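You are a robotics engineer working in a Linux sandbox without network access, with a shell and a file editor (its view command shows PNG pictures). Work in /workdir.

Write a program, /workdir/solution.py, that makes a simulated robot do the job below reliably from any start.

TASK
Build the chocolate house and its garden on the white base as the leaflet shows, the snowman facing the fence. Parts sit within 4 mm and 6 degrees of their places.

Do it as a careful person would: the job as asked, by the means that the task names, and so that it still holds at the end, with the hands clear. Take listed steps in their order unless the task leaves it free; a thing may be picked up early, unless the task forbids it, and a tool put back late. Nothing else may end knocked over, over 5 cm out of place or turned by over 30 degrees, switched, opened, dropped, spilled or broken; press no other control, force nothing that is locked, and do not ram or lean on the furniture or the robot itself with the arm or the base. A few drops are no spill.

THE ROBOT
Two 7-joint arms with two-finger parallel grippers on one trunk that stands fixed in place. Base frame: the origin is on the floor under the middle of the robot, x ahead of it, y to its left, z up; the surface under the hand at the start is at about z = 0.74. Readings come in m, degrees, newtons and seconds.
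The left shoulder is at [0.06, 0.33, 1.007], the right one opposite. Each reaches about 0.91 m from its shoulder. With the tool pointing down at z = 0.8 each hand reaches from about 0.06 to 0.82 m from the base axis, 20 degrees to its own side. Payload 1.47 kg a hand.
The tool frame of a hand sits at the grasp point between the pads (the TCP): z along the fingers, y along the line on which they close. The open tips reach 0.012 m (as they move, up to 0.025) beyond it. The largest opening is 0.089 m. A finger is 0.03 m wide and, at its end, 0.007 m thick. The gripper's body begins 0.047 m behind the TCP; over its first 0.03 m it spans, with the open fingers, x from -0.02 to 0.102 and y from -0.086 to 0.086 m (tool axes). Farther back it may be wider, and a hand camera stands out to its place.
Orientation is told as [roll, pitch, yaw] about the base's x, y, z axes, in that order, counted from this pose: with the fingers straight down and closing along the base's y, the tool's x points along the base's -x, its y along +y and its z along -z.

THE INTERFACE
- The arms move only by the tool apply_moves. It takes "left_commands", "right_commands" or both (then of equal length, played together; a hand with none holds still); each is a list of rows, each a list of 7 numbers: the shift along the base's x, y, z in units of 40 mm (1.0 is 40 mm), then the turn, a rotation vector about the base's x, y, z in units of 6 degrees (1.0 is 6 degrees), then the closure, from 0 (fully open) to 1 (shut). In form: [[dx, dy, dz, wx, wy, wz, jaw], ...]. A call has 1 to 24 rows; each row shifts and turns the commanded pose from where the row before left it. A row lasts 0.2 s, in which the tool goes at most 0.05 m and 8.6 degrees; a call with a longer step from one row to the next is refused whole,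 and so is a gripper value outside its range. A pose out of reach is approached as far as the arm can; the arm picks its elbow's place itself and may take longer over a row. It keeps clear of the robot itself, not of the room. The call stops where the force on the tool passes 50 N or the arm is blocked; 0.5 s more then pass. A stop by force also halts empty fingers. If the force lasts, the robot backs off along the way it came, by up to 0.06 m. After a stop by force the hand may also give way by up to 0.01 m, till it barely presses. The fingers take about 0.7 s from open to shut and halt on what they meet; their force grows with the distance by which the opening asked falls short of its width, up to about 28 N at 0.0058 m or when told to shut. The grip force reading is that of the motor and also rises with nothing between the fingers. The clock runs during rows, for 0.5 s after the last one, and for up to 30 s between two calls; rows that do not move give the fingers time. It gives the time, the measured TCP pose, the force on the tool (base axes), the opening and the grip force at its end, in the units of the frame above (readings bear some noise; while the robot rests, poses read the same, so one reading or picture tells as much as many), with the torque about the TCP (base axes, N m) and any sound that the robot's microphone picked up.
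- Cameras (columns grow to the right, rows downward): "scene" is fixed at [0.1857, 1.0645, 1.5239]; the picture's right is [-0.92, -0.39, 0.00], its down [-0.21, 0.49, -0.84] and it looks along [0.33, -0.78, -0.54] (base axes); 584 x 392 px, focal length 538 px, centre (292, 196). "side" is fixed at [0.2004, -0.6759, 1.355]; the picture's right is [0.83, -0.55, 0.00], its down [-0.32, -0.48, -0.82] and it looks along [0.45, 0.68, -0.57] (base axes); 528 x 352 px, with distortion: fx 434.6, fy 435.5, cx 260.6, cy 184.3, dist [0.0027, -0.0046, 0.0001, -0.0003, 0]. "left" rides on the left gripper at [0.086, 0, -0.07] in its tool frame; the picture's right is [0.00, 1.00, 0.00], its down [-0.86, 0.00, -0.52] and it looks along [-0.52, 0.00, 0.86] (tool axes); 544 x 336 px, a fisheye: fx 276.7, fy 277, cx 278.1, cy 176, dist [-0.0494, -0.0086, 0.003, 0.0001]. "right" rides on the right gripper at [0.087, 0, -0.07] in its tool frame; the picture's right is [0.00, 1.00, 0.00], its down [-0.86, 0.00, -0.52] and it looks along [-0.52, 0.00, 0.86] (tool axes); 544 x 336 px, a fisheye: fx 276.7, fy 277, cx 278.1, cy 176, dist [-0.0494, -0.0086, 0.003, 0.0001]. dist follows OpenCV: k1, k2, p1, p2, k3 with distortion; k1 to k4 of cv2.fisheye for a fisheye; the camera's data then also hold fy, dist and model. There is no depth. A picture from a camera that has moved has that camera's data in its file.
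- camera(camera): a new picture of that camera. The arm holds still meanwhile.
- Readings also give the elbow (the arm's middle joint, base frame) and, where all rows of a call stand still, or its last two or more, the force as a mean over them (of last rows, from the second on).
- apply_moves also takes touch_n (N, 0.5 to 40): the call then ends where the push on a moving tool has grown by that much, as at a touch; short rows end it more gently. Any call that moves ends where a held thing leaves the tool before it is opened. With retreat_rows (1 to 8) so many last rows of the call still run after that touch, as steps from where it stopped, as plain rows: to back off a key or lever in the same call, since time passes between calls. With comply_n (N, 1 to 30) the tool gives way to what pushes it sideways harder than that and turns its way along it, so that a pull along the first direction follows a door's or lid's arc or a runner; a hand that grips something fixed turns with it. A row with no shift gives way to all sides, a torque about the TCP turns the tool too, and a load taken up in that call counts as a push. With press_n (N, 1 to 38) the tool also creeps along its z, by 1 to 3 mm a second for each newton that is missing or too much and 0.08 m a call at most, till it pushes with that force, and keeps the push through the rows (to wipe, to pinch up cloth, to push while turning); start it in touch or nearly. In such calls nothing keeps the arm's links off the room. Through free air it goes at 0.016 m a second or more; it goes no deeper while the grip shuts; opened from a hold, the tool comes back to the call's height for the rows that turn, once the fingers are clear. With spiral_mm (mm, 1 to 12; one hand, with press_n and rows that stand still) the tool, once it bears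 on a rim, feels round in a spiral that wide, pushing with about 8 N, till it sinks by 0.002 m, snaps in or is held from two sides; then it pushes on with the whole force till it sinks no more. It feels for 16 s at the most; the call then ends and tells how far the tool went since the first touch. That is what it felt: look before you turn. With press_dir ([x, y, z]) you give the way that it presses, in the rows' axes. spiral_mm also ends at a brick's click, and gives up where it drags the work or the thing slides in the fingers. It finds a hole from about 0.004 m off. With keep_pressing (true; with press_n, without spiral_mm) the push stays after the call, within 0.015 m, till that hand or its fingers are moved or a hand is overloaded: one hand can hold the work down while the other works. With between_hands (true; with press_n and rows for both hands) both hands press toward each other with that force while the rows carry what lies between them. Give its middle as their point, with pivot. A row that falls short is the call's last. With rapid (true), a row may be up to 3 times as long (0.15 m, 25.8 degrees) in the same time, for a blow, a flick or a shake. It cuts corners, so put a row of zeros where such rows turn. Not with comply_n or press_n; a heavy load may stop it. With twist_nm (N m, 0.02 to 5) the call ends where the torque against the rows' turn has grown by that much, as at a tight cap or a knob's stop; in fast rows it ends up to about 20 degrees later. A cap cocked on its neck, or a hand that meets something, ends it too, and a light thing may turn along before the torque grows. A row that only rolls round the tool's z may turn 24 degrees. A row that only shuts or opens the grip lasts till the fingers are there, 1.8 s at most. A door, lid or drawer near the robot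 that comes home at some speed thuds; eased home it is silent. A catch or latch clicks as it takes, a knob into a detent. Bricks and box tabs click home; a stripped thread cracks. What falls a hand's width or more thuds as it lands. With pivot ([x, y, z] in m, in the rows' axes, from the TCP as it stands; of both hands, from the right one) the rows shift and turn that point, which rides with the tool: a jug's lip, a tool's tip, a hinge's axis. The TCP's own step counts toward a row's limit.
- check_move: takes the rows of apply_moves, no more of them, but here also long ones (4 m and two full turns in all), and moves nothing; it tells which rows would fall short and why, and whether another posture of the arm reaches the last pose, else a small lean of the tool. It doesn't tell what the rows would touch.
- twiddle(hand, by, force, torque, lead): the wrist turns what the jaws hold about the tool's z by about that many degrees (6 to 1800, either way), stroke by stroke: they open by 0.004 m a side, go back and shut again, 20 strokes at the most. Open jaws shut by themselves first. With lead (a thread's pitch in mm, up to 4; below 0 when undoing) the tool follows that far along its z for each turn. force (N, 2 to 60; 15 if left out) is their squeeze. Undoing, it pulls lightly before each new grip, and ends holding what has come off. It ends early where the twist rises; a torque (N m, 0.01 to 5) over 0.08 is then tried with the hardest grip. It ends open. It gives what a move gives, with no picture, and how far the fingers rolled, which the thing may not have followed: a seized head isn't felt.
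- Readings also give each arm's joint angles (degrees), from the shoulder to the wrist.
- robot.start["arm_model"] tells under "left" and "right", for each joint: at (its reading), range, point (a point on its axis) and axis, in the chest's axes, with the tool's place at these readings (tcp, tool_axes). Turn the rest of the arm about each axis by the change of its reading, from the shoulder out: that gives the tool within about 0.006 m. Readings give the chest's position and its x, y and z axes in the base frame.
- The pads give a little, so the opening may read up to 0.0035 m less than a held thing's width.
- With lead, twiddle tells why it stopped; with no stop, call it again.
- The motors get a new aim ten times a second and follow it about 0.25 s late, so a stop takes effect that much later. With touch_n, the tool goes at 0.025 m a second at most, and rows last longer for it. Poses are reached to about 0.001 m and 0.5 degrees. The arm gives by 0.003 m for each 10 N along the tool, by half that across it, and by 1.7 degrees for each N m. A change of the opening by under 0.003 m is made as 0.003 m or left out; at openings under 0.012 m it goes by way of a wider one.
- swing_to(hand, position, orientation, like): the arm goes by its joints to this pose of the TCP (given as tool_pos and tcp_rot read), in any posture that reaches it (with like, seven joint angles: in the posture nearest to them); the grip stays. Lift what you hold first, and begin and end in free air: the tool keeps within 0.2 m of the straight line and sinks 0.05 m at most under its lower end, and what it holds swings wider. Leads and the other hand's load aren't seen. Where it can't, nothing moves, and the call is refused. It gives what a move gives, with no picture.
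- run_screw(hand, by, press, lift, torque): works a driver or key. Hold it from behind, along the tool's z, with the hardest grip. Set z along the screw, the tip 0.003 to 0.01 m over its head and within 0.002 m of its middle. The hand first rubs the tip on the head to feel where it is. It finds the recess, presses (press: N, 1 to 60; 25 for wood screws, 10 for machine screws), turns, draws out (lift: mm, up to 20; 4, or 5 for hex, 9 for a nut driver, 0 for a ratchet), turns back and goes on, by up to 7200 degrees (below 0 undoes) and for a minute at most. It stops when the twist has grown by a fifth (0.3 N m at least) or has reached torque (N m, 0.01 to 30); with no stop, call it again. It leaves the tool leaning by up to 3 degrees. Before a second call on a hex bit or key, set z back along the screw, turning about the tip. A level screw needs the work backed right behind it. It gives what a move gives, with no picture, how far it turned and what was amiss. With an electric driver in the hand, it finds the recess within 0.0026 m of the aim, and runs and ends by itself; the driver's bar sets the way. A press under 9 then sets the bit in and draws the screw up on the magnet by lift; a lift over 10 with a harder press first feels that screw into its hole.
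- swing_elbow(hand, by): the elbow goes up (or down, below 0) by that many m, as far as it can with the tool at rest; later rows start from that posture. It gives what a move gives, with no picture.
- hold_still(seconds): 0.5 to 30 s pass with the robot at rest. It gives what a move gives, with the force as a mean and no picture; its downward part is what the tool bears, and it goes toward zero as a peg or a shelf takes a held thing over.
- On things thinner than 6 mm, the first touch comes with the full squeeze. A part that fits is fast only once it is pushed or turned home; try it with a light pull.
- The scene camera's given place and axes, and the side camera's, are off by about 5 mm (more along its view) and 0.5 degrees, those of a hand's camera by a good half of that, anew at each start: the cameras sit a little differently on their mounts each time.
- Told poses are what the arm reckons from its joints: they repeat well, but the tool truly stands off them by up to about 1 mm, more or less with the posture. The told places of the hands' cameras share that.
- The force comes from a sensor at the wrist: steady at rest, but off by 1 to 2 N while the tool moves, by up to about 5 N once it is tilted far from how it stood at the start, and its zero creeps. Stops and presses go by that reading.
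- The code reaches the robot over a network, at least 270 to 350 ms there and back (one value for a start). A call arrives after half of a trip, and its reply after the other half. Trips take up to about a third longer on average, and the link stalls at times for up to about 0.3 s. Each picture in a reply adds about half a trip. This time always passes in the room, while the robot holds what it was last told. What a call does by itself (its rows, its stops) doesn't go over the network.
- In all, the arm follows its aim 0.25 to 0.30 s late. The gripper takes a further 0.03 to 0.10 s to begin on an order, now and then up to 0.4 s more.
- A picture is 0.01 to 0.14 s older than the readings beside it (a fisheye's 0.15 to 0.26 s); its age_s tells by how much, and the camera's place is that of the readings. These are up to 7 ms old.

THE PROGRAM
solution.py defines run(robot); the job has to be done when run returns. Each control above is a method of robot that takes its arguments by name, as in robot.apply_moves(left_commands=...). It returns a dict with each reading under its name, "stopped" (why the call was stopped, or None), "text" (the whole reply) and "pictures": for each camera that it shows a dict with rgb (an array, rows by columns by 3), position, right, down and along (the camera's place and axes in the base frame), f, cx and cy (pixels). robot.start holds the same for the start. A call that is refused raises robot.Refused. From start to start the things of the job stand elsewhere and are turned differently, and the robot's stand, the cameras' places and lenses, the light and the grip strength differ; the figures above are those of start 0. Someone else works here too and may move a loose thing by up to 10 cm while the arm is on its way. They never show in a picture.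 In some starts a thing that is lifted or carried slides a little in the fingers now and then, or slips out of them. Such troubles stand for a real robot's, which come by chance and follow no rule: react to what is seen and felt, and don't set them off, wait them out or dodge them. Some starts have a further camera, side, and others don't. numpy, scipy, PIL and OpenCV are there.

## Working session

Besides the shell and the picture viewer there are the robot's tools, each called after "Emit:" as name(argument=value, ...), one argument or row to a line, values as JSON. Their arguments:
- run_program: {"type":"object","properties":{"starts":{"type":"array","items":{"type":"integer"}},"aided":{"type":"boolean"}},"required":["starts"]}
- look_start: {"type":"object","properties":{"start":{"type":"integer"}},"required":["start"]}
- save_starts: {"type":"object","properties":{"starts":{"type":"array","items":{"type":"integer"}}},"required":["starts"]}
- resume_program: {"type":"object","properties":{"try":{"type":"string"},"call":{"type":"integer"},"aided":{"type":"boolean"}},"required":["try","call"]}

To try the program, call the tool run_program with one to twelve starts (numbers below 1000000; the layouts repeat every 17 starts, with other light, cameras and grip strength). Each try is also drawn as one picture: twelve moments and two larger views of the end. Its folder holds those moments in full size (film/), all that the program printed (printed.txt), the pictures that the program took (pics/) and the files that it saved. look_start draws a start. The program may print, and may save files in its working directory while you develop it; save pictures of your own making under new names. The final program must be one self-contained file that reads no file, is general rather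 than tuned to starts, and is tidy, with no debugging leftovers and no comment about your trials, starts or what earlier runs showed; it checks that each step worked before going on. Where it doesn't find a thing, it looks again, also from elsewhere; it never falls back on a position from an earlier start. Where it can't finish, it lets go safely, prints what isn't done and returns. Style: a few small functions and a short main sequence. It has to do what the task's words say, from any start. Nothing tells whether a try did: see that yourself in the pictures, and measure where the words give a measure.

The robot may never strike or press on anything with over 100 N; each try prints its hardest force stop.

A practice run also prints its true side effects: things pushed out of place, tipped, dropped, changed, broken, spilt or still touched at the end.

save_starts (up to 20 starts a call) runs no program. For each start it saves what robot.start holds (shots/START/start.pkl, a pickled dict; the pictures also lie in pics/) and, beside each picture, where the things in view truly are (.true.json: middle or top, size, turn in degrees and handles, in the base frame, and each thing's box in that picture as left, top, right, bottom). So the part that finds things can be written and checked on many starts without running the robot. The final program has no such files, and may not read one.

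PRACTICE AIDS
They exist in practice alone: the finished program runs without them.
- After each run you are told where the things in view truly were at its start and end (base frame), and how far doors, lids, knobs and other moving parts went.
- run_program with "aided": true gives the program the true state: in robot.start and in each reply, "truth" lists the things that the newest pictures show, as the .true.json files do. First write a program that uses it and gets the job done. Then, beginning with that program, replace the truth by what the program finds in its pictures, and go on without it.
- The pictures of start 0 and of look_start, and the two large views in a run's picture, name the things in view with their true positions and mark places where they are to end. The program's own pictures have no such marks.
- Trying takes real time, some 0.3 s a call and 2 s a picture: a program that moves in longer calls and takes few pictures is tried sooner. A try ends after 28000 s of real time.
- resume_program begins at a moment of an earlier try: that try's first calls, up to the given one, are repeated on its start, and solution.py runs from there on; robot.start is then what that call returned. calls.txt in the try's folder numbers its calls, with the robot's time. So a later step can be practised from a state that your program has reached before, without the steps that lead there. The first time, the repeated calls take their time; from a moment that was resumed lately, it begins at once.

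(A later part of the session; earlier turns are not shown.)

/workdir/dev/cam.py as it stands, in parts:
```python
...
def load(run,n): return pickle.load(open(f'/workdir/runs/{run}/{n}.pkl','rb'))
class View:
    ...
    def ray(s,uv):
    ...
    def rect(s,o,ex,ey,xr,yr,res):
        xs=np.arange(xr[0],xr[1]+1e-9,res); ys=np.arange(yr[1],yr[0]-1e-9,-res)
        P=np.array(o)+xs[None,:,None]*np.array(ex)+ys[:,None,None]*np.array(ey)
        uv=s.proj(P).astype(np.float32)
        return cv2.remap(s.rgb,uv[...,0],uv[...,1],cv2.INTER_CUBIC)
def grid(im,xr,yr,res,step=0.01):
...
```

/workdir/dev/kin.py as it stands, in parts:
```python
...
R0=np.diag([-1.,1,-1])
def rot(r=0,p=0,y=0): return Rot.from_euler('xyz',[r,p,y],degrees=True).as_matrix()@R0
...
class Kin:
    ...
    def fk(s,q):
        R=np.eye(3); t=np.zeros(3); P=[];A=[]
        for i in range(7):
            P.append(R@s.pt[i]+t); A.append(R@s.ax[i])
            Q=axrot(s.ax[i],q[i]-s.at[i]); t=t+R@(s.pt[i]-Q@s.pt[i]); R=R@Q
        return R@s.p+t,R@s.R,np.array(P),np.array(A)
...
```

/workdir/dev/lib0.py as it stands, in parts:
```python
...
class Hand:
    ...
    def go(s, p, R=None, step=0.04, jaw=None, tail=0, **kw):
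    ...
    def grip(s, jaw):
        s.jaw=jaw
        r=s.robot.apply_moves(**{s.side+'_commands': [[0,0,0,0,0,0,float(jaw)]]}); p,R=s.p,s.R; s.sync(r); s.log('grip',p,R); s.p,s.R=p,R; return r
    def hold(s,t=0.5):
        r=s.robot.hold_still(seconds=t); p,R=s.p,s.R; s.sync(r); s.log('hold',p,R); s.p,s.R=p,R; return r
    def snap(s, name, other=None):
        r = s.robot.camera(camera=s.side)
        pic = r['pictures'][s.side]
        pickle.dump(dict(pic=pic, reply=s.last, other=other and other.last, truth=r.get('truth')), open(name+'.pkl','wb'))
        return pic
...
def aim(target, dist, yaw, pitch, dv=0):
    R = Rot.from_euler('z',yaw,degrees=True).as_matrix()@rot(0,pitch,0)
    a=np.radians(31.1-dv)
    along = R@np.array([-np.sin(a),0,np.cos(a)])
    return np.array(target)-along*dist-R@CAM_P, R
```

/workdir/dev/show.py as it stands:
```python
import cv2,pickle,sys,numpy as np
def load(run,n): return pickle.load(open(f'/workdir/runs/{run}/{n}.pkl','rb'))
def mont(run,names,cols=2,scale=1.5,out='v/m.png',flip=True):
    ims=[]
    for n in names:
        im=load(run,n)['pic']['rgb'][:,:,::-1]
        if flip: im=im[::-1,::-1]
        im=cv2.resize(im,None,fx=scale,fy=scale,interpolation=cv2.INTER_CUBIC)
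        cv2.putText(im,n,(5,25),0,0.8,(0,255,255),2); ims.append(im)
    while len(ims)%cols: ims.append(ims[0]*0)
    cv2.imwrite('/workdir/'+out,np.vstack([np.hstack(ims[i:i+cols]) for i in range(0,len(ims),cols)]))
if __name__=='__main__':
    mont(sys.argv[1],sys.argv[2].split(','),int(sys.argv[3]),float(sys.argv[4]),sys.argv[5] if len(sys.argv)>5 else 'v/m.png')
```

```bash
cd /workdir; cut -c1-170 runs/005_start0/printed.txt | sed 's/ T \[[^]]*\]//; s/ t [0-9.]* / /; s/^left //' | grep -v '^right\|^left_\|^chest\|^hold' | head -30; python3 dev/show.py 005_start0 gable_at,gable_held,gable_A,side_held2,side_A,door_held2 2 1.5 v/m1.png
```

```text
go [0.545 0.345 0.95 ] err [0.7 0.5 0.3] [ 0.   0.2 -0. ] F [-0.4, -0.4, 0.0] w 0.0216 0.1 
go [0.545 0.345 0.886] err [1.1 1.1 0.4] [ 0.   0.3 -0.2] F [0.0, -0.2, 1.1] w 0.0216 0.1 
go [0.545 0.345 0.841] err [0.7 0.3 0.2] [ 0.   0.2 -0.2] F [-0.2, 0.0, -0.1] w 0.0216 0.0 
grip [0.545 0.345 0.841] err [0.7 0.3 0.3] [ 0.   0.2 -0.2] F [0.1, -0.1, -0.1] w 0.0068 28.1 
go [0.545 0.345 0.861] err [1.  0.6 0.1] [ 0.   0.2 -0.2] F [-0.3, -0.1, -1.2] w 0.0068 27.9 
go [0.545 0.345 0.95 ] err [0.9 0.5 0.3] [ 0.   0.3 -0.2] F [-0.1, -0.3, -1.0] w 0.0068 28.0 
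go [0.4  0.08 0.93] err [ 0.3  1.1 -0.2] [-0.1 -0.1  0. ] F [-0.5, -0.2, -1.0] w 0.0068 27.6 
go [0.4  0.08 0.93] err [ 1.3  0.6 -0.3] [-0.  -0.1  0.1] F [0.1, -0.2, -1.1] w 0.0068 28.0 
go [0.545 0.345 0.95 ] err [1.5 1.  1. ] [-0.1 -0.1  0.2] F [0.0, 0.1, -1.2] w 0.0068 28.0 
go [0.545 0.345 0.857] err [ 1.2  1.5 -0.2] [-0.1  0.   0.3] F [-0.3, 0.1, -1.1] w 0.0068 28.3 
go [0.545 0.345 0.839] err [1.3 0.8 2.3] [0.  0.  0.3] F [0.0, -0.1, 0.3] w 0.0068 28.0 stopped in row 10 (left hand): the force on the to
grip [0.545  0.345  0.8413] err [1.3 0.8 0. ] [0.  0.  0.1] F [-0.1, 0.1, 0.0] w 0.0212 0.0 
go [0.545 0.345 0.95 ] err [ 1.   1.  -0.3] [-0.  -0.1  0.1] F [-0.2, -0.4, -0.1] w 0.0212 0.1 
go [0.461 0.346 0.95 ] err [ 0.6  0.5 -0.2] [ 0.1 -0.1  0.1] F [-0.5, -0.2, -0.1] w 0.0212 0.1 
go [0.461 0.346 0.847] err [1.3 1.  0.4] [0.  0.1 0.1] F [0.0, -0.3, 0.1] w 0.0212 0.0 
go [0.461 0.346 0.812] err [ 1.3  1.  -0.2] [0.  0.  0.1] F [-0.1, 0.0, -0.1] w 0.0212 0.1 
grip [0.461 0.346 0.812] err [1.3 1.  0. ] [0.  0.  0.1] F [-0.2, 0.0, -0.3] w 0.0068 27.7 
go [0.461 0.346 0.832] err [ 1.2  1.2 -0.2] [0.  0.  0.1] F [-0.2, -0.1, -0.6] w 0.0068 27.5 
go [0.461 0.346 0.95 ] err [ 1.   0.8 -0.6] [ 0.1 -0.   0.1] F [0.0, 0.0, -0.6] w 0.0068 27.9 
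go [0.4  0.08 0.93] err [ 1.4  0.  -1.4] [0.1 0.1 0. ] F [0.2, 0.0, -0.7] w 0.0068 28.3 
go [0.4  0.08 0.93] err [ 1.5  0.5 -0.7] [ 0.   0.2 -0. ] F [0.1, 0.1, -0.7] w 0.0068 28.2 
go [0.461 0.346 0.95 ] err [ 1.5  1.6 -0.2] [-0.2  0.1  0.1] F [0.1, -0.2, -0.5] w 0.0068 27.8 
go [0.461 0.346 0.828] err [ 0.9  0.9 -0.5] [-0.2  0.1  0.2] F [-0.4, 0.0, -1.1] w 0.0068 27.7 
go [0.461 0.346 0.81 ] err [1.1 1.2 2.2] [-0.1  0.1  0.2] F [0.1, -0.1, 0.2] w 0.0068 27.2 stopped in row 10 (left hand): the force on th
grip [0.461  0.346  0.8122] err [1.1 1.2 0. ] [-0.1  0.1  0.2] F [0.4, 0.0, -0.2] w 0.0209 0.0 
go [0.461 0.346 0.95 ] err [1.5 1.5 0.3] [-0.1  0.   0.2] F [0.0, 0.0, -0.4] w 0.0209 0.1 
go [0.419 0.346 0.95 ] err [ 1.4  1.3 -0.9] [-0.1  0.   0.2] F [-0.3, 0.0, -0.4] w 0.0209 0.1 
go [0.419 0.346 0.842] err [ 1.8  1.8 -0.6] [-0.1  0.2  0.3] F [0.7, 0.0, -0.2] w 0.0209 0.1 
go [0.419 0.346 0.807] err [ 1.8  1.3 -1. ] [-0.1  0.1  0.2] F [-0.3, -0.2, -0.2] w 0.0209 0.1 
grip [0.419 0.346 0.807] err [ 1.4  1.6 -0.6] [-0.1  0.1  0.2] F [-0.1, -0.2, -0.3] w 0.0068 27.6 
```

View /workdir/v/m1.png

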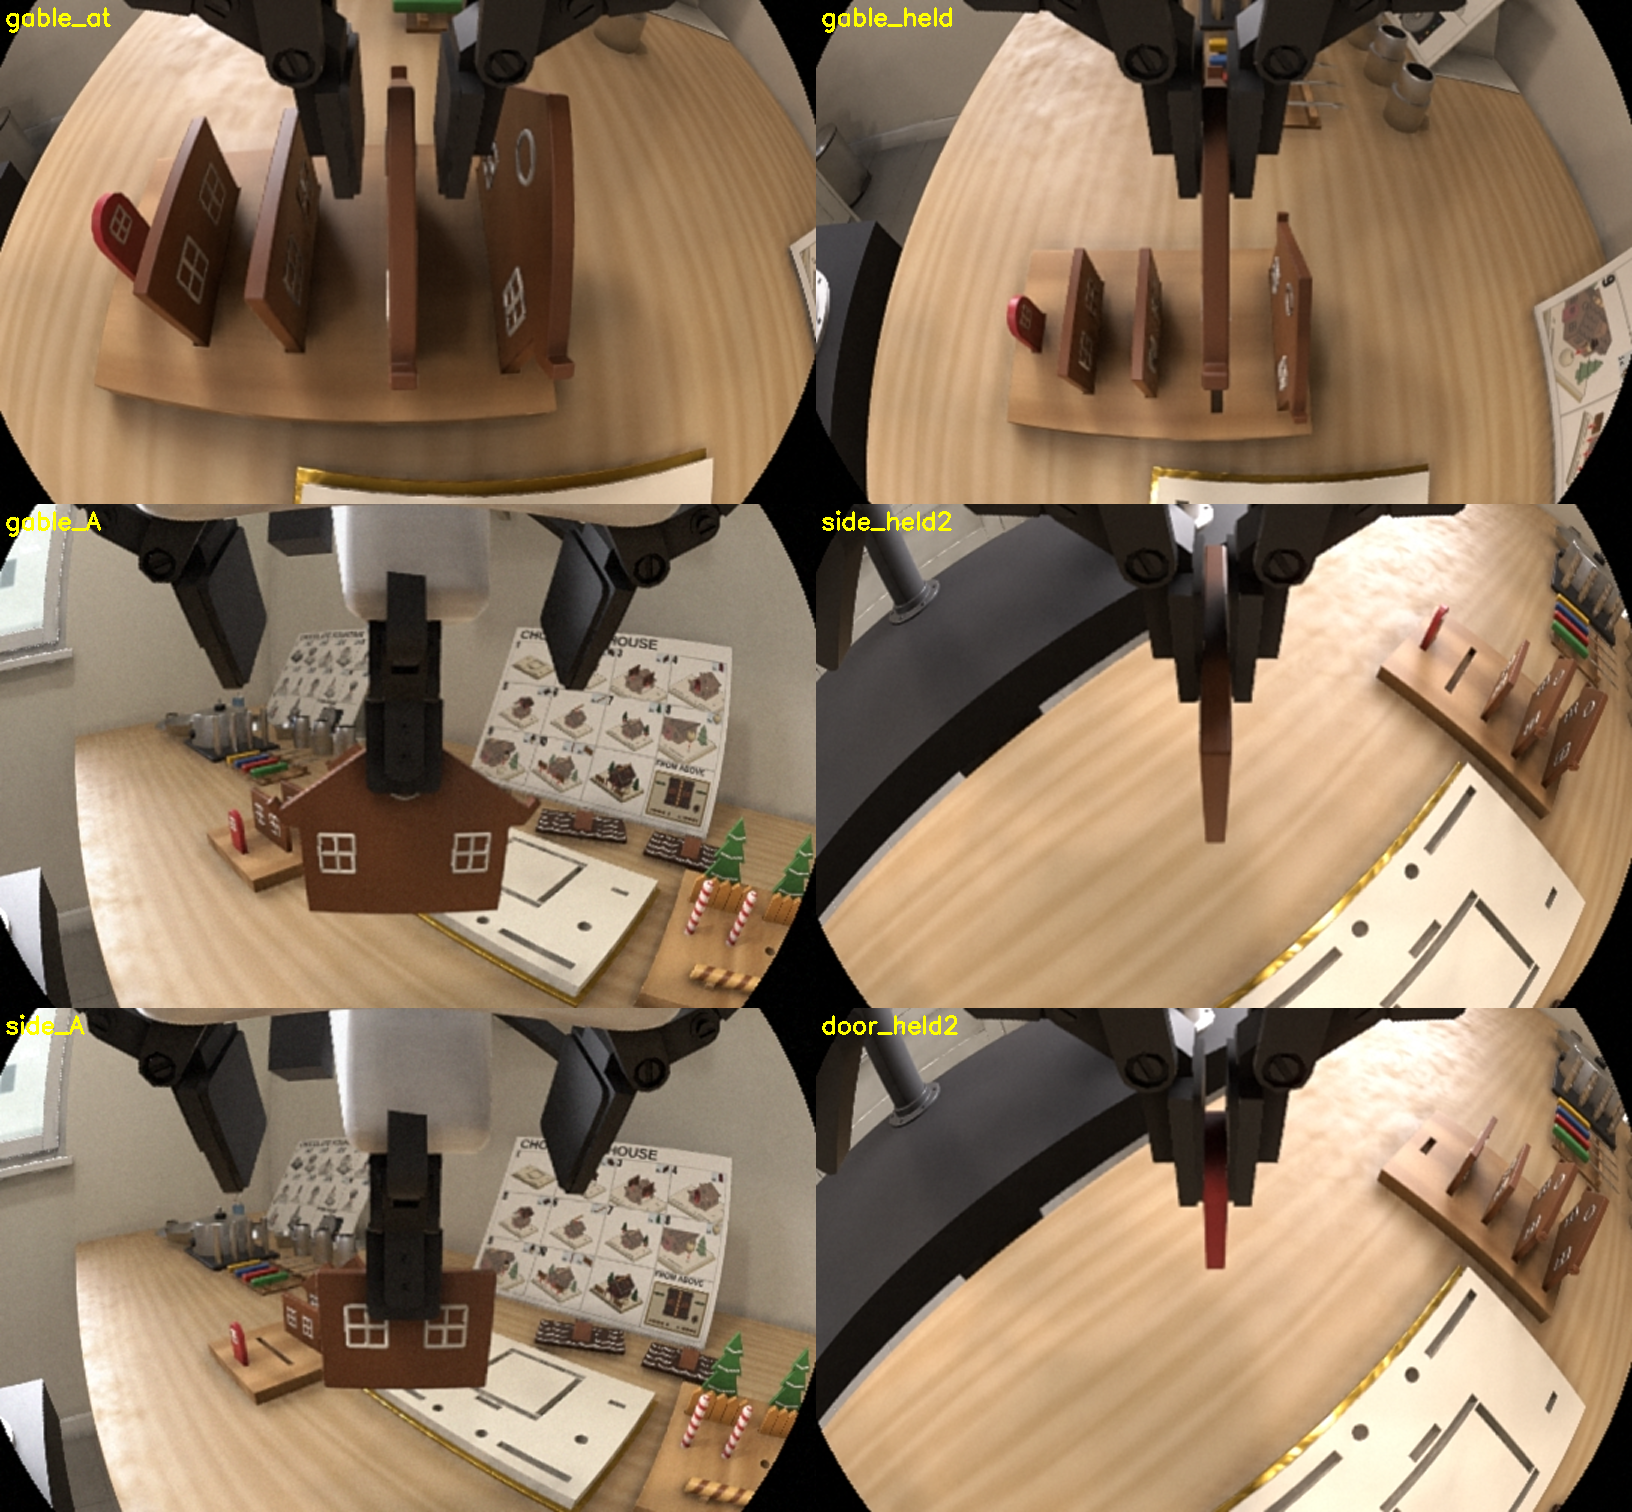

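```bash
cd /workdir; python3 - <<'EOF'
import sys,glob; sys.path.insert(0,'dev')
from kin import *
st=pickle.load(open('shots/0/start.pkl','rb')); k=Kin(st,'left')
a=np.radians(31.1); M=np.array([[0,1,0],[-np.cos(a),0,-np.sin(a)],[-np.sin(a),0,np.cos(a)]]).T
for n in ('gable','side','door'):
  for t in ('pre','at','held','held2'):
    d=pickle.load(open(f'runs/005_start0/{n}_{t}.pkl','rb')); p=d['pic']; r=d['reply']; side='left'
    R=rot(*r[side+'_tcp_rot']); A=np.array([p['right'],p['down'],p['along']]).T
    Rc=A@M.T; pc=p['position']-Rc@[0.0864,0,-0.0701]
    pk,Rk,_,_=k.fk(np.radians(r['left_joint angles']))
    print(n,t,'reading',np.round(np.array(r['left_tool_pos'])*1e3,1),r['left_tcp_rot'],'cam',(pc*1e3).round(1),Rot.from_matrix(Rc@R0).as_euler('xyz',degrees=True).round(2),'fk',(pk*1e3).round(1), r['chest position'])
EOF
python3 - <<'EOF'
import sys; sys.path.insert(0,'/workdir/dev')
from cam import *
from kin import rot
cr=np.r_[np.array([2.8,4.4,-5.1])/1e3,np.radians([-.16,-.28,-.22])]
out=[]
for n in ('gable','side','door'):
    d=load('005_start0',n+'_A'); v=View(d['pic'],cr); r=d['other']
    R=rot(*r['left_tcp_rot']); o=np.array(r['left_tool_pos'])+[0.0014,-0.0004,-0.0004]
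    sg=np.sign((v.c-o)@R[:,1])
    xr={'gable':(-.075,.075),'side':(-.05,.05),'door':(-.025,.025)}[n]; yr=(-.105,.02); res=0.00018
    out.append(grid(v.rect(o+sg*R[:,1]*0.0035,R[:,0],-R[:,2],xr,yr,res),xr,yr,res))
cv2.imwrite('/workdir/v/m1.png',np.hstack(out))
EOF
```

```text
gable pre reading [545.9 345.8 885.9] [0.2, 0.0, 88.8] cam [545.3 345.9 886. ] [ 0.28 -0.11 88.84] fk [545.7 346.5 886. ] [0.0, 0.0, 1.0071]
gable at reading [545.7 345.3 841.4] [0.2, 0.0, 88.8] cam [545.1 345.5 841.8] [ 0.29 -0.1  88.84] fk [545.2 345.3 841.4] [0.0, 0.0, 1.0071]
gable held reading [545.8 345.6 950. ] [0.2, 0.0, 88.8] cam [545.  345.8 950. ] [ 0.29 -0.1  88.84] fk [545.8 345.8 950.5] [0.0, 0.0, 1.0071]
gable held2 reading [400.3  81.1 929.8] [0.0, 0.2, 135.0] cam [400.5  80.9 930. ] [ 2.0000e-02 -1.0000e-02  1.3502e+02] fk [400.2  81.6 929.8] [0.0, 0.0, 1.0071]
side pre reading [462.3 347.  847.3] [0.0, 0.0, 89.1] cam [462.  347.5 847.6] [ 7.000e-02 -1.400e-01  8.914e+01] fk [462.4 347.  848. ] [0.0, 0.0, 1.0071]
side at reading [462.3 347.  812.1] [0.0, 0.0, 89.1] cam [461.7 347.2 812.5] [ 0.09 -0.13 89.13] fk [461.9 346.9 811.9] [0.0, 0.0, 1.0071]
side held reading [462.1 346.6 949.4] [0.0, 0.0, 89.1] cam [461.3 346.9 949.5] [ 6.000e-02 -1.400e-01  8.914e+01] fk [461.8 346.9 949.8] [0.0, 0.0, 1.0071]
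side held2 reading [401.4  80.  928.6] [0.0, -0.2, 135.0] cam [400.7  81.  929.1] [ 4.0000e-02 -3.0000e-01  1.3491e+02] fk [401.   80.7 928.9] [0.0, 0.0, 1.0071]
door pre reading [420.6 347.5 841.4] [0.1, 0.1, 89.2] cam [420.1 347.7 841.6] [1.800e-01 1.000e-02 8.924e+01] fk [420.4 347.6 841.5] [0.0, 0.0, 1.0071]
door at reading [420.5 347.6 806.5] [0.1, 0.1, 89.2] cam [420.1 348.  806.8] [1.500e-01 1.000e-02 8.923e+01] fk [419.9 347.6 806.4] [0.0, 0.0, 1.0071]
door held reading [419.9 347.1 949. ] [0.1, 0.1, 89.2] cam [419.4 347.3 949.1] [1.500e-01 1.000e-02 8.924e+01] fk [419.5 347.6 948.9] [0.0, 0.0, 1.0071]
door held2 reading [401.5  80.1 928.5] [0.1, 0.0, 135.1] cam [400.3  81.2 929. ] [ 7.0000e-02 -1.1000e-01  1.3504e+02] fk [401.   80.4 928.5] [0.0, 0.0, 1.0071]
```

View /workdir/v/m1.png

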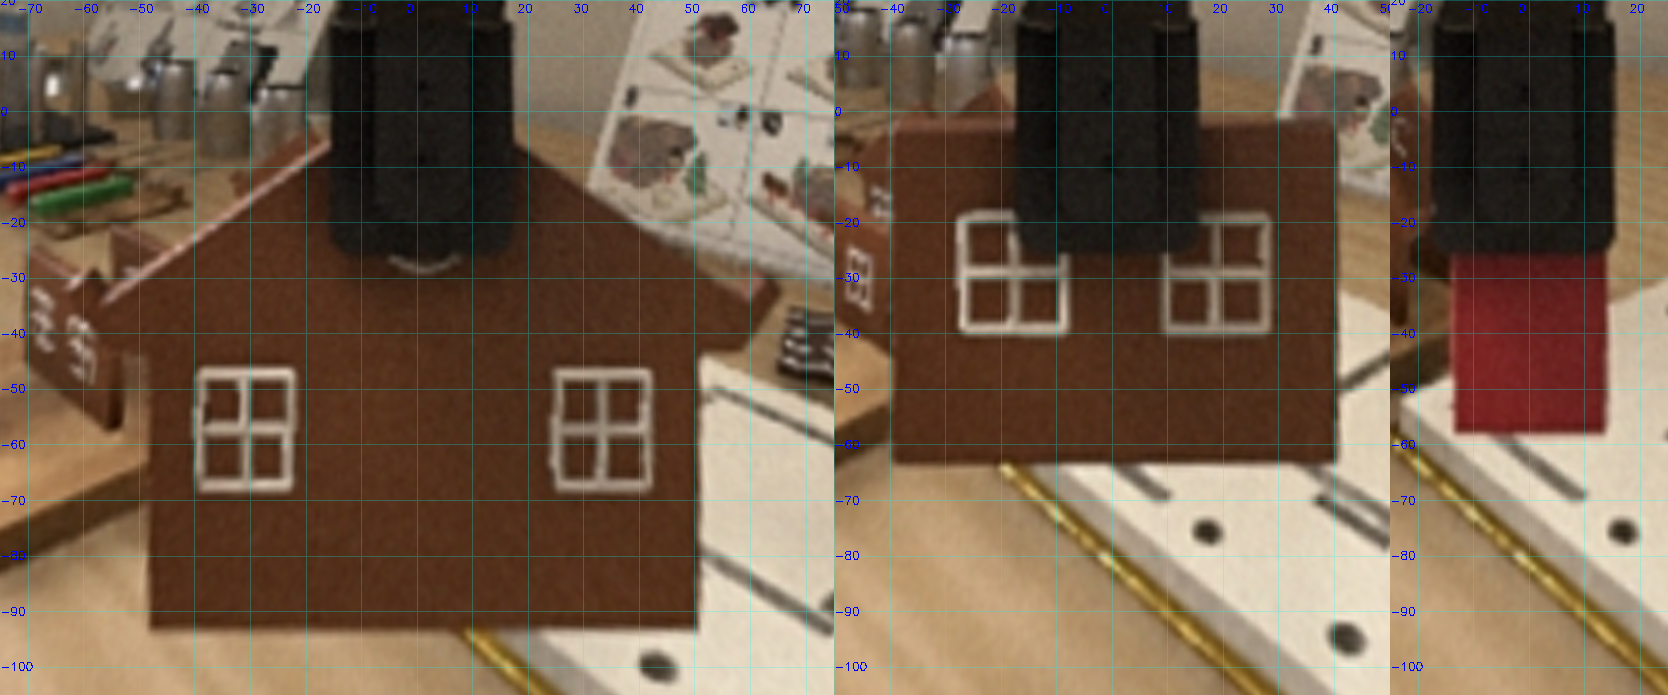

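```bash
cd /workdir; python3 - <<'EOF'
import sys; sys.path.insert(0,'/workdir/dev')
from cam import *
cr=np.r_[np.array([2.8,4.4,-5.1])/1e3,np.radians([-.16,-.28,-.22])]
def tri(obs):
    A=np.zeros((3,3));b=np.zeros(3)
    for n,(u,v),(ox,oy) in obs:
        V=View(load('003_start0',n)['pic'],cr)
        px=np.array([543-(196+(u-ox+.5)/4-.5),335-(150+(v-oy+.5)/4-.5)])
        d=V.ray(px); M=np.eye(3)-np.outer(d,d); A+=M; b+=M@V.c
    return np.linalg.solve(A,b)
print('hat top',tri([('h0',(181,137),(0,0)),('h1',(738,204),(560,0)),('h2',(1204,311),(1120,0)),('h3',(236,1020),(0,560))]))
print('hole',tri([('s0',(803,753),(560,560)),('s1',(1366,804),(1120,560))]))
EOF
cat > dev/e5.py <<'EOF'
def run(robot):
    L = Hand(robot,'left'); Rr = Hand(robot,'right')
    L.go([0.40,0.2,1.0],rot(0,0,-30))
    T=np.array([0.40,-0.08,0.93])
    items=(('tree',[0.6866,-0.193],0.834-0.012,-90,0,0.76,0.04),('fence',[0.643,-0.194],0.797,-90,0,0.76,0.03),('stick',[0.59,-0.121],0.812,-90,0,0.7,0.04),
      ('wafer',[0.532,-0.147],0.7825,-90,0,0.65,0.02),('head',HEAD,0.782,-110,0,0.5,0.02),('body',[0.753,-0.299],0.778,0,-15,0.35,0.02),('roof',[0.754,-0.052],0.773,0,-30,0.5,0.02))
    for name,xy,z,yaw,pitch,jaw,dz in items:
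        R=rot(0,pitch,yaw); Rs=lambda y: rot(0,pitch,y)
        Rr.go(xy+[0.90],R,jaw=jaw); Rr.go(xy+[z+0.04],R); Rr.hold(); Rr.snap(name+'_pre')
        Rr.go(xy+[z],R,step=0.01,touch_n=5); Rr.hold(); Rr.snap(name+'_at'); Rr.grip(1.0); Rr.hold()
        Rr.go(xy+[z+0.02],R,step=0.004);  Rr.go(xy+[0.90],R); Rr.hold(); Rr.snap(name+'_held')
        Rr.go([0.5,-0.15,0.93],Rs(-70)); Rr.go(T,Rs(-135)); 
        L.go(*aim(T-[0,0,dz],0.18,-45,-50,12)); L.hold(); Rr.hold(); L.snap(name+'_A',Rr)
        Rr.go(T,Rs(-45 if name in('head','body','roof') else -175)); Rr.hold(); L.snap(name+'_B',Rr)
        Rr.go([0.5,-0.15,0.93],Rs(-70)); Rr.go(xy+[0.90],R); Rr.go(xy+[z+0.016],R); r=Rr.go(xy+[z-0.003],R,step=0.002,touch_n=3); Rr.hold()
        Rr.grip(jaw); Rr.go(xy+[0.90],R)
EOF
```

```text
hat top [ 0.51153883 -0.32981738  0.78129928]
hole [ 0.75802476 -0.29952249  0.77913506]
```

```bash
cd /workdir; sed -i "s/('head',HEAD,0.782,/('head',[0.5115,-0.3298],0.798,/; s/\[0.754,-0.052\],0.773/[0.754,-0.052],0.779/" dev/e5.py; cat dev/lib0.py dev/e5.py > solution.py
```

```text
(no output)
```

Emit:
run_program(
  starts=[0],
)

```text
start 0: the program ran to its end; ended at 328 s after 204 calls; force stops 1, the hardest at 68 N; side effects: house ridge broken; house head broken; picture: runs/006_start0/film.png
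truly, at the start (base frame, m): snow base middle [0.586, 0.114, 0.748], turned -95.0 degrees; gable wall middle [0.588, 0.344, 0.796], turned -91.0 degrees; gable wall middle [0.546, 0.345, 0.796], turned -91.0 degrees; side wall middle [0.504, 0.345, 0.776], turned -91.0 degrees; side wall middle [0.462, 0.346, 0.776], turned -91.0 degrees; door slab middle [0.42, 0.346, 0.774], turned -91.0 degrees; fir tree middle [0.686, -0.099, 0.79], turned -90.0 degrees; fir tree middle [0.687, -0.193, 0.79], turned -90.0 degrees; fence panel middle [0.642, -0.1, 0.766], turned -90.0 degrees; fence panel middle [0.643, -0.194, 0.766], turned -90.0 degrees; roof slab middle [0.767, -0.052, 0.755], turned 180.0 degrees; candy stick middle [0.59, -0.075, 0.776], turned -90.0 degrees; roof slab middle [0.763, 0.105, 0.755], turned -161.0 degrees; candy stick middle [0.59, -0.121, 0.776], turned -90.0 degrees; wafer roll middle [0.532, -0.147, 0.762], turned 0.0 degrees; snowman body middle [0.758, -0.299, 0.759], turned 118.0 degrees
truly, at the end (base frame, m): snow base middle [0.586, 0.114, 0.748], turned -95.0 degrees; gable wall middle [0.588, 0.344, 0.796], turned -91.0 degrees; gable wall middle [0.546, 0.345, 0.796], turned -91.0 degrees; side wall middle [0.504, 0.345, 0.776], turned -91.0 degrees; side wall middle [0.462, 0.346, 0.776], turned -91.0 degrees; door slab middle [0.42, 0.346, 0.774], turned -91.0 degrees; fir tree middle [0.686, -0.099, 0.79], turned -90.0 degrees; fir tree middle [0.686, -0.194, 0.79], turned -90.0 degrees; fence panel middle [0.642, -0.1, 0.766], turned -90.0 degrees; fence panel middle [0.642, -0.194, 0.766], turned -90.0 degrees; roof slab middle [0.769, -0.051, 0.755], turned 180.0 degrees; candy stick middle [0.59, -0.075, 0.776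], turned -90.0 degrees; roof slab middle [0.763, 0.105, 0.755], turned -161.0 degrees; candy stick middle [0.59, -0.121, 0.776], turned -90.0 degrees; wafer roll middle [0.529, -0.147, 0.761], turned 0.0 degrees; snowman body middle [0.759, -0.299, 0.759], turned 118.0 degrees
-0.01, 0.04] w 0.0238 27.8 t 292.9 
right hold [ 0.754 -0.052  0.779] err [-0.5 -1.3  0.8] [ 0.2 -0.   0. ] F [-0.1, -0.7, 2.1] T [0.11, -0.05, 0.0] w 0.0238 28.2 t 294.2 
right go [ 0.754 -0.052  0.799] err [-0.4 -1.  -0.5] [0.  0.1 0. ] F [-0.1, -0.1, -1.6] T [0.04, -0.04, 0.01] w 0.0238 28.2 t 296.3 
right go [ 0.754 -0.052  0.9  ] err [-0.7 -0.5 -0.6] [0.  0.2 0. ] F [-0.2, -0.1, -1.4] T [0.04, -0.04, 0.01] w 0.0238 27.9 t 298.0 
right hold [ 0.754 -0.052  0.9  ] err [-0.7 -1.  -0.4] [0.  0.1 0. ] F [0.0, -0.1, -1.2] T [0.04, 0.0, 0.01] w 0.0238 28.1 t 299.3 
right go [ 0.5  -0.15  0.93] err [-0.1 -2.  -0.1] [-0.1  0.  -0.1] F [1.0, -0.1, -0.7] T [0.07, 0.12, -0.06] w 0.0238 28.4 t 302.8 
right go [ 0.4  -0.08  0.93] err [-0.5 -1.1  0. ] [-0.2 -0.3 -0. ] F [0.9, 0.2, -1.0] T [0.0, 0.1, -0.02] w 0.0238 27.9 t 305.5 
left go [ 0.3583 -0.0383  0.9955] err [-2.1 -2.2  2.9] [-0.  -0.7 -0.9] F [-5.6, -3.6, 2.5] T [0.12, -0.22, 0.07] w 0.0868 0.0 t 306.6 
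left hold [ 0.3562 -0.0405  0.9984] err [ 0.2  0.1 -0.1] [0.  0.  0.1] F [-5.7, -3.7, 2.8] T [0.13, -0.22, 0.09] w 0.0868 0.1 t 308.0 
right hold [ 0.4  -0.08  0.93] err [ 1.  -1.2 -1. ] [-0.9  0.3 -0.5] F [5.5, 3.3, -3.6] T [-0.39, 0.41, -0.32] w 0.0238 27.7 t 309.3 
right go [ 0.4  -0.08  0.93] err [ 8.6 -3.3  1.3] [ -1.6   3.  -45.4] F [26.2, 6.8, 0.4] T [-0.41, 2.22, -2.18] w 0.0238 27.8 t 312.4 
right hold [ 0.4086 -0.0833  0.9313] err [0.  0.1 0.1] [0. 0. 0.] F [26.4, 7.3, 0.5] T [-0.46, 2.24, -2.2] w 0.0238 28.3 t 313.7 
right go [ 0.5  -0.15  0.93] err [-8.7  2.5 -1.4] [ 1.4 -3.3  4.3] F [0.2, 0.2, -1.0] T [0.01, 0.04, -0.02] w 0.0238 27.5 t 315.8 
right go [ 0.754 -0.052  0.9  ] err [ 0.1 -0.2 -0.2] [ 0.   0.1 -0.3] F [0.2, 0.0, -1.6] T [0.03, -0.01, 0.03] w 0.0238 27.5 t 318.6 
right go [ 0.754 -0.052  0.795] err [ 0.   0.  -0.2] [ 0.   0.1 -0.3] F [-0.2, 0.1, -1.4] T [0.02, -0.06, 0.0] w 0.0238 27.7 t 320.1 
right go [ 0.754 -0.052  0.776] err [0.7 0.2 3.8] [ 0.1  0.1 -0.4] F [0.6, -0.2, -0.3] T [0.12, -0.04, 0.02] w 0.0238 28.1 t 323.1 stopped in row 10 (right hand): the force on the tool change
right hold [ 0.754  -0.052   0.7798] err [0.6 0.2 0. ] [ 0.1  0.1 -0.4] F [0.3, -0.4, -0.4] T [0.13, -0.06, 0.04] w 0.0238 27.8 t 324.5 
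right grip [ 0.754  -0.052   0.7798] err [ 0.6  0.3 -0.1] [ 0.1  0.1 -0.4] F [0.2, -0.3, -0.6] T [0.06, -0.01, 0.03] w 0.0439 0.2 t 325.8 
right go [ 0.754 -0.052  0.9  ] err [-0.2 -0.7 -0.3] [ 0.1  0.1 -0.4] F [0.4, -0.1, -0.7] T [0.04, 0.0, 0.02] w 0.0439 0.1 t 327.5
```

```bash
cd /workdir; cut -c1-220 runs/006_start0/printed.txt | sed 's/ T \[[^]]*\]//; s/ err.* F / F /' | grep -n 'grip\|stopped\|F \[-\?[1-9][0-9]*\.[0-9], ' | cut -c1-150 | head -50; python3 dev/show.py 006_start0 tree_A,fence_A,wafer_held,wafer_A,head_held,head_A,body_A,roof_A 2 1.4 v/m1.png
```

```text
7:right grip [ 0.6866 -0.193   0.822 ] F [-0.1, 0.0, 1.7] w 0.0068 27.6 t 15.8 
22:right go [ 0.6866 -0.193   0.819 ] F [0.1, 0.0, -0.1] w 0.0068 28.2 t 47.2 stopped in row 10 (right hand): the force on the tool change
24:right grip [ 0.6866 -0.193   0.8232] F [0.0, 0.0, -0.2] w 0.0209 0.1 t 49.8 
29:right go [ 0.643 -0.194  0.797] F [0.0, -0.1, 0.7] w 0.0209 0.0 t 58.4 stopped in row 5 (right hand): the force on the tool changed
31:right grip [ 0.643  -0.194   0.8036] F [-0.1, -0.1, -0.1] w 0.0068 27.8 t 61.8 
46:right go [ 0.643 -0.194  0.794] F [-0.4, -0.1, 0.3] w 0.0068 27.5 t 91.6 stopped in row 8 (right hand): the force on the tool changed
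48:right grip [ 0.643  -0.194   0.8038] F [-0.2, 0.0, 1.6] w 0.0209 0.1 t 95.0 
55:right grip [ 0.59  -0.121  0.812] F [0.3, -0.1, -0.1] w 0.0101 27.6 t 106.9 
70:right go [ 0.59  -0.121  0.809] F [0.1, -0.2, 0.1] w 0.0101 27.8 t 136.1 stopped in row 10 (right hand): the force on the tool change
72:right grip [ 0.59   -0.121   0.8132] F [0.1, 0.0, 0.0] w 0.0266 0.0 t 138.8 
79:right grip [ 0.532  -0.147   0.7825] F [0.0, 0.2, -0.2] w 0.0047 25.9 t 150.8 
94:right go [ 0.532  -0.147   0.7795] F [-0.1, 0.1, 0.1] w 0.0047 26.3 t 180.3 stopped in row 10 (right hand): the force on the tool change
96:right grip [ 0.532  -0.147   0.7817] F [-0.1, -0.1, -0.2] w 0.031 0.1 t 183.2 
103:right grip [ 0.5115 -0.3298  0.798 ] F [-0.1, 0.2, -0.1] w 0.0133 27.4 t 195.8 
113:right go [ 0.4  -0.08  0.93] F [3.3, 0.5, -0.7] w 0.013 27.7 t 215.4 stopped in row 12 (left hand): the force on the tool passed 
114:right hold [ 0.4164 -0.0846  0.9425] F [3.6, 0.3, -2.2] w 0.013 28.0 t 216.8 
118:right go [ 0.5115 -0.3298  0.795 ] F [0.0, 0.3, -0.1] w 0.013 28.0 t 225.6 stopped in row 10 (right hand): the force on the tool change
120:right grip [ 0.5115 -0.3298  0.7978] F [-0.1, 0.2, -0.3] w 0.0443 0.0 t 228.5 
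127:right grip [ 0.753 -0.299  0.778] F [-0.2, -0.1, -0.3] w 0.0302 24.2 t 243.7 
133:right go [ 0.4  -0.08  0.93] F [2.1, -3.2, -0.3] w 0.0302 24.4 t 256.3 
134:left go [ 0.3583 -0.0383  0.9955] F [-2.8, 1.0, -0.6] w 0.0889 0.3 t 257.6 
135:left hold [ 0.331  -0.0513  1.004 ] F [-2.8, 1.2, -0.7] w 0.0889 0.5 t 258.9 
136:right hold [ 0.4  -0.08  0.93] F [2.5, -1.8, 0.1] w 0.0302 23.8 t 260.3 
137:right go [ 0.4  -0.08  0.93] F [18.8, 12.1, -0.8] w 0.0302 23.8 t 264.2 
138:right hold [ 0.4039 -0.0787  0.9353] F [18.8, 11.9, -0.9] w 0.0302 24.3 t 265.5 
142:right go [ 0.753 -0.299  0.775] F [0.0, -0.1, 0.3] w 0.0302 24.3 t 275.0 stopped in row 10 (right hand): the force on the tool change
144:right grip [ 0.753  -0.299   0.7781] F [0.1, -0.2, -0.2] w 0.0576 0.1 t 277.9 
151:right grip [ 0.754 -0.052  0.779] F [-0.5, -0.7, 1.6] w 0.0238 27.8 t 292.9 
156:right go [ 0.5  -0.15  0.93] F [1.0, -0.1, -0.7] w 0.0238 28.4 t 302.8 
158:left go [ 0.3583 -0.0383  0.9955] F [-5.6, -3.6, 2.5] w 0.0868 0.0 t 306.6 
159:left hold [ 0.3562 -0.0405  0.9984] F [-5.7, -3.7, 2.8] w 0.0868 0.1 t 308.0 
160:right hold [ 0.4  -0.08  0.93] F [5.5, 3.3, -3.6] w 0.0238 27.7 t 309.3 
161:right go [ 0.4  -0.08  0.93] F [26.2, 6.8, 0.4] w 0.0238 27.8 t 312.4 
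162:right hold [ 0.4086 -0.0833  0.9313] F [26.4, 7.3, 0.5] w 0.0238 28.3 t 313.7 
166:right go [ 0.754 -0.052  0.776] F [0.6, -0.2, -0.3] w 0.0238 28.1 t 323.1 stopped in row 10 (right hand): the force on the tool change
168:right grip [ 0.754  -0.052   0.7798] F [0.2, -0.3, -0.6] w 0.0439 0.2 t 325.8 
```

View /workdir/v/m1.png

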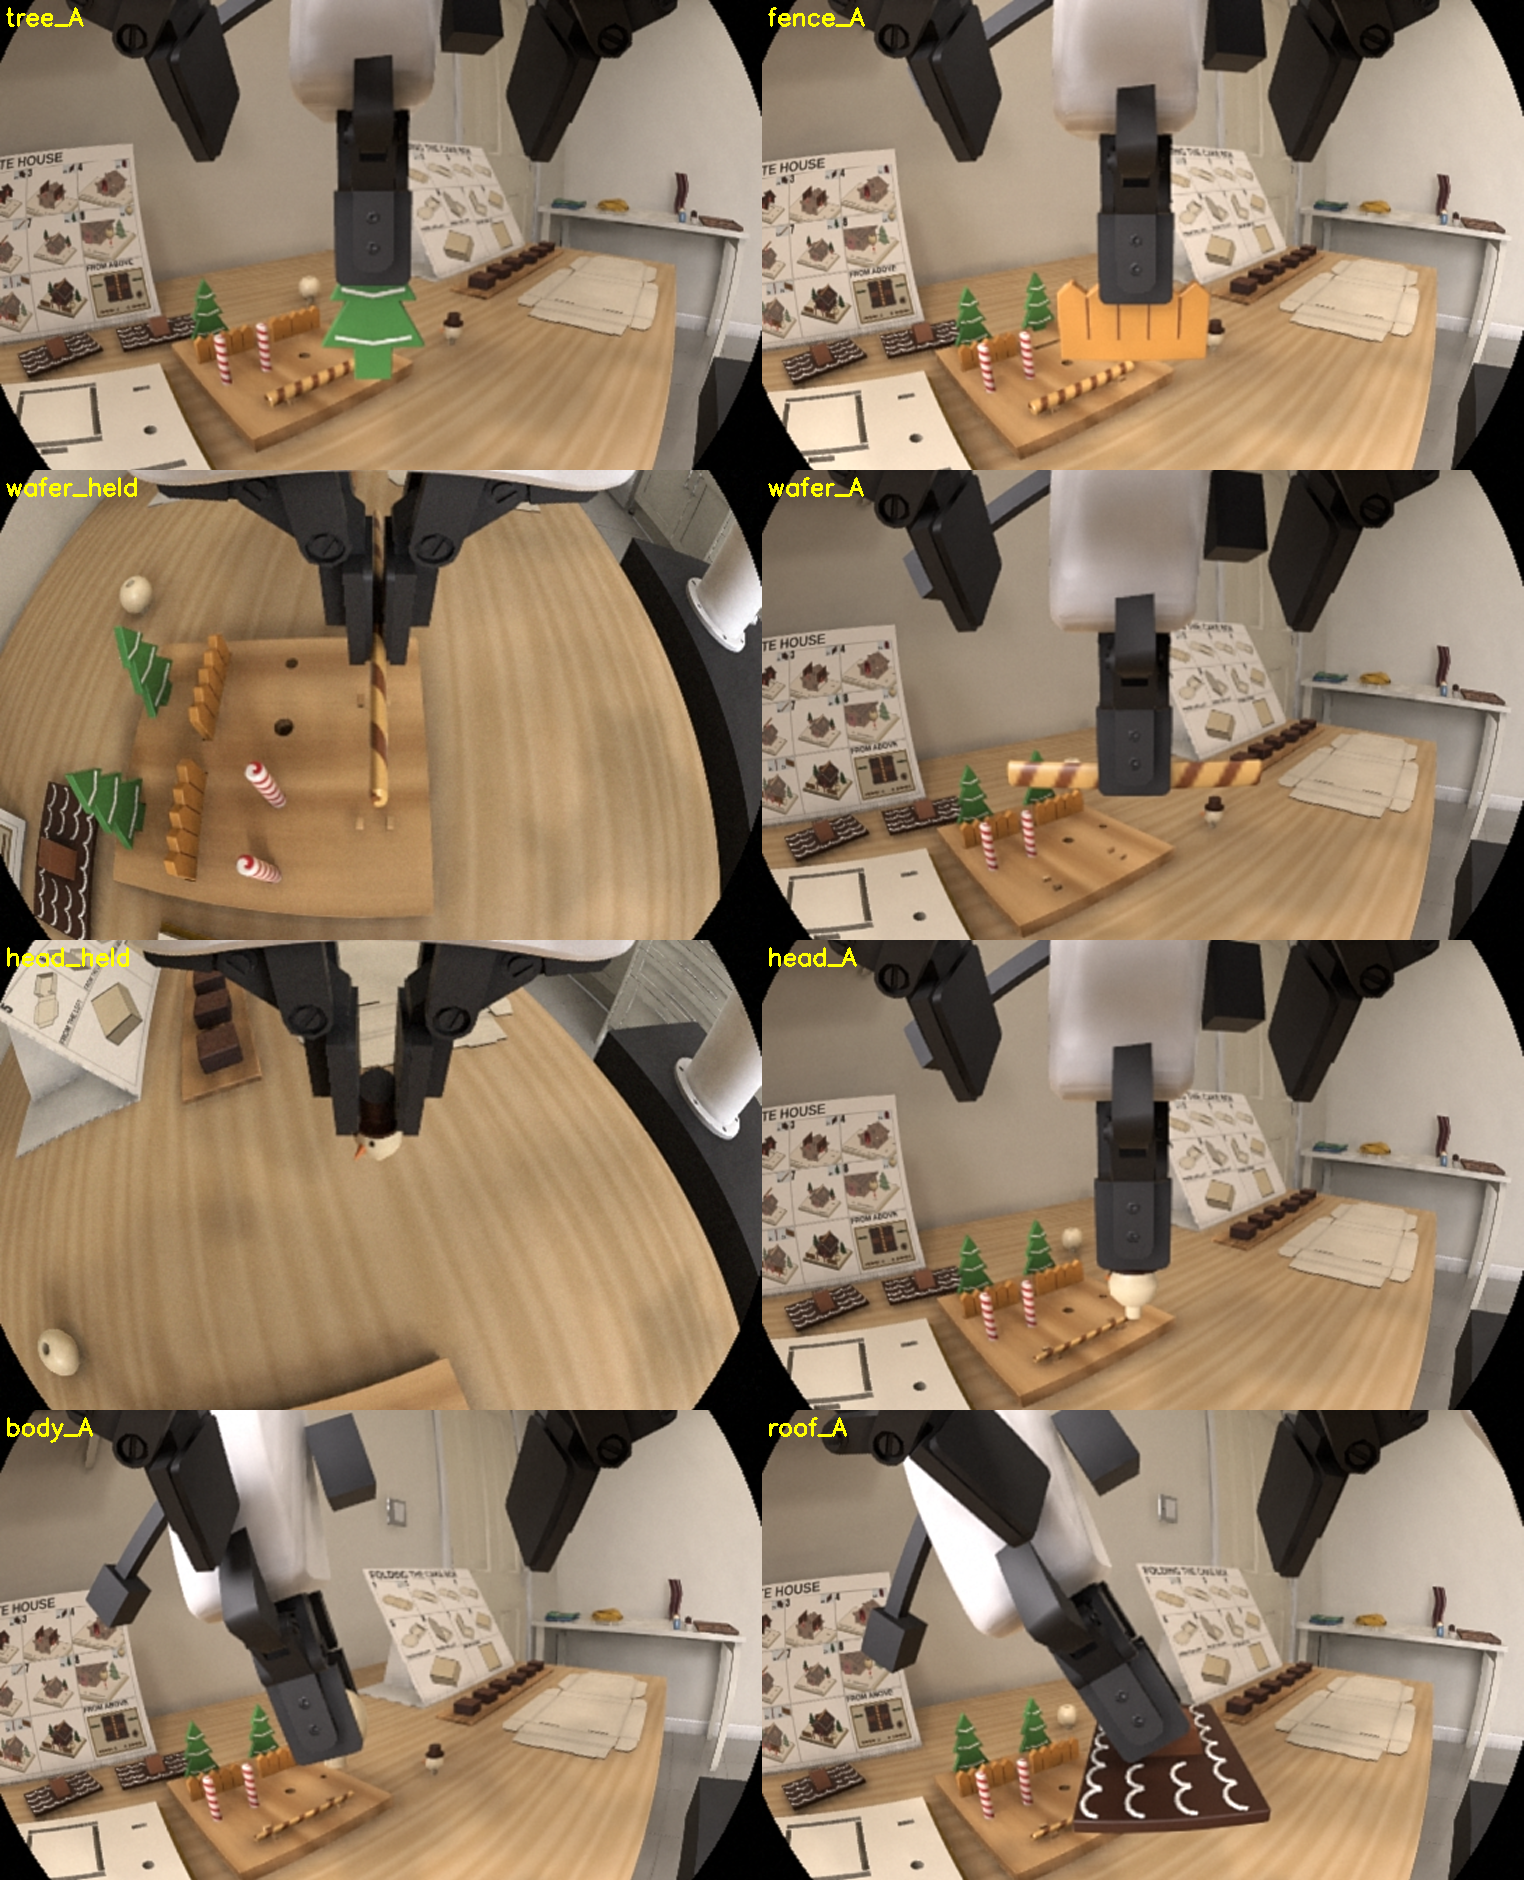

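```bash
cd /workdir; python3 - <<'EOF'
import sys; sys.path.insert(0,'/workdir/dev')
from cam import *
from kin import rot
cl=np.r_[np.array([.67,1.7,1.47])/1e3,np.radians([-.05,.04,-.01])]
cr=np.r_[np.array([2.8,4.4,-5.1])/1e3,np.radians([-.16,-.28,-.22])]
out=[]
for n in ('tree','fence','stick','head'):
    d=load('006_start0',n+'_A'); v=View(d['pic'],cl); r=d['other']
    R=rot(*r['right_tcp_rot']); o=np.array(r['right_tool_pos'])-[0.0014,-0.0004,-0.0004]
    sg=np.sign((v.c-o)@R[:,1])
    xr={'tree':(-.032,.032),'fence':(-.04,.04),'stick':(-.015,.015),'head':(-.02,.02)}[n]; yr=(-.085,-.01); res=0.00014
    out.append(grid(v.rect(o+sg*R[:,1]*(0.0035 if n in('tree','fence') else 0),R[:,0],-R[:,2],xr,yr,res),xr,yr,res))
a=np.hstack(out)
out=[]
v=View(load('003_start0','t2')['pic'],cr); xr=(-.032,.032); yr=(0.005,.095); res=.00016
out.append(grid(v.rect([0.687-0.0035,-0.193,0.746],[0,-1,0],[0,0,1],xr,yr,res),xr,yr,res))
v=View(load('003_start0','f0')['pic'],cr); xr=(-.07,.07); yr=(-0.045,.045)
out.append(grid(v.rect([0.767,-0.052,0.747],[0,-1,0],[1,0,0],xr,yr,res),xr,yr,res)[:out[0].shape[0]])
b=np.hstack(out); W=max(a.shape[1],b.shape[1])
pad=lambda x:np.pad(x,((0,0),(0,W-x.shape[1]),(0,0)))
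cv2.imwrite('/workdir/v/m1.png',np.vstack([pad(a),pad(b)]))
EOF
cat > dev/e6.py <<'EOF'
def run(robot):
    L = Hand(robot,'left'); Rr = Hand(robot,'right')
    L.go([0.40,0.3,1.0],rot(0,0,0))
    J=lambda w:1-w/88.9
    for name,xy,z,yaw,pitch,w0,ws in (('wafer',[0.532,-0.147],0.7825,-90,0,22,(15,14,13.5,13,12.5,12,11.5)),('head',[0.5115,-0.3298],0.798,-110,0,26,(16,15,14.5,14,13.5,13,12.5)),('body',[0.758,-0.2995],0.778,0,0,46,(37,36,35,34,33,32))):
        R=rot(0,pitch,yaw)
        Rr.go(xy+[0.90],R,jaw=J(w0)); Rr.go(xy+[z+0.04],R)
        Rr.go(xy+[z],R,step=0.01,touch_n=5)
        for w in ws:
            print('ask',name,w); Rr.grip(J(w)); r=Rr.hold()
            if r['right_grip_force']>2: 
                Rr.snap(f'{name}_{w}')
                Rr.go(xy+[z+0.015],R,step=0.004); Rr.snap(f'{name}_{w}up'); Rr.go(xy+[z-0.002],R,step=0.002,touch_n=1.5)
            Rr.grip(J(w0)); Rr.go(xy+[z],R)
            if r['right_grip_force']>10: break
        Rr.go(xy+[0.90],R)
EOF
cat dev/lib0.py dev/e6.py > solution.py
```

```text
(no output)
```

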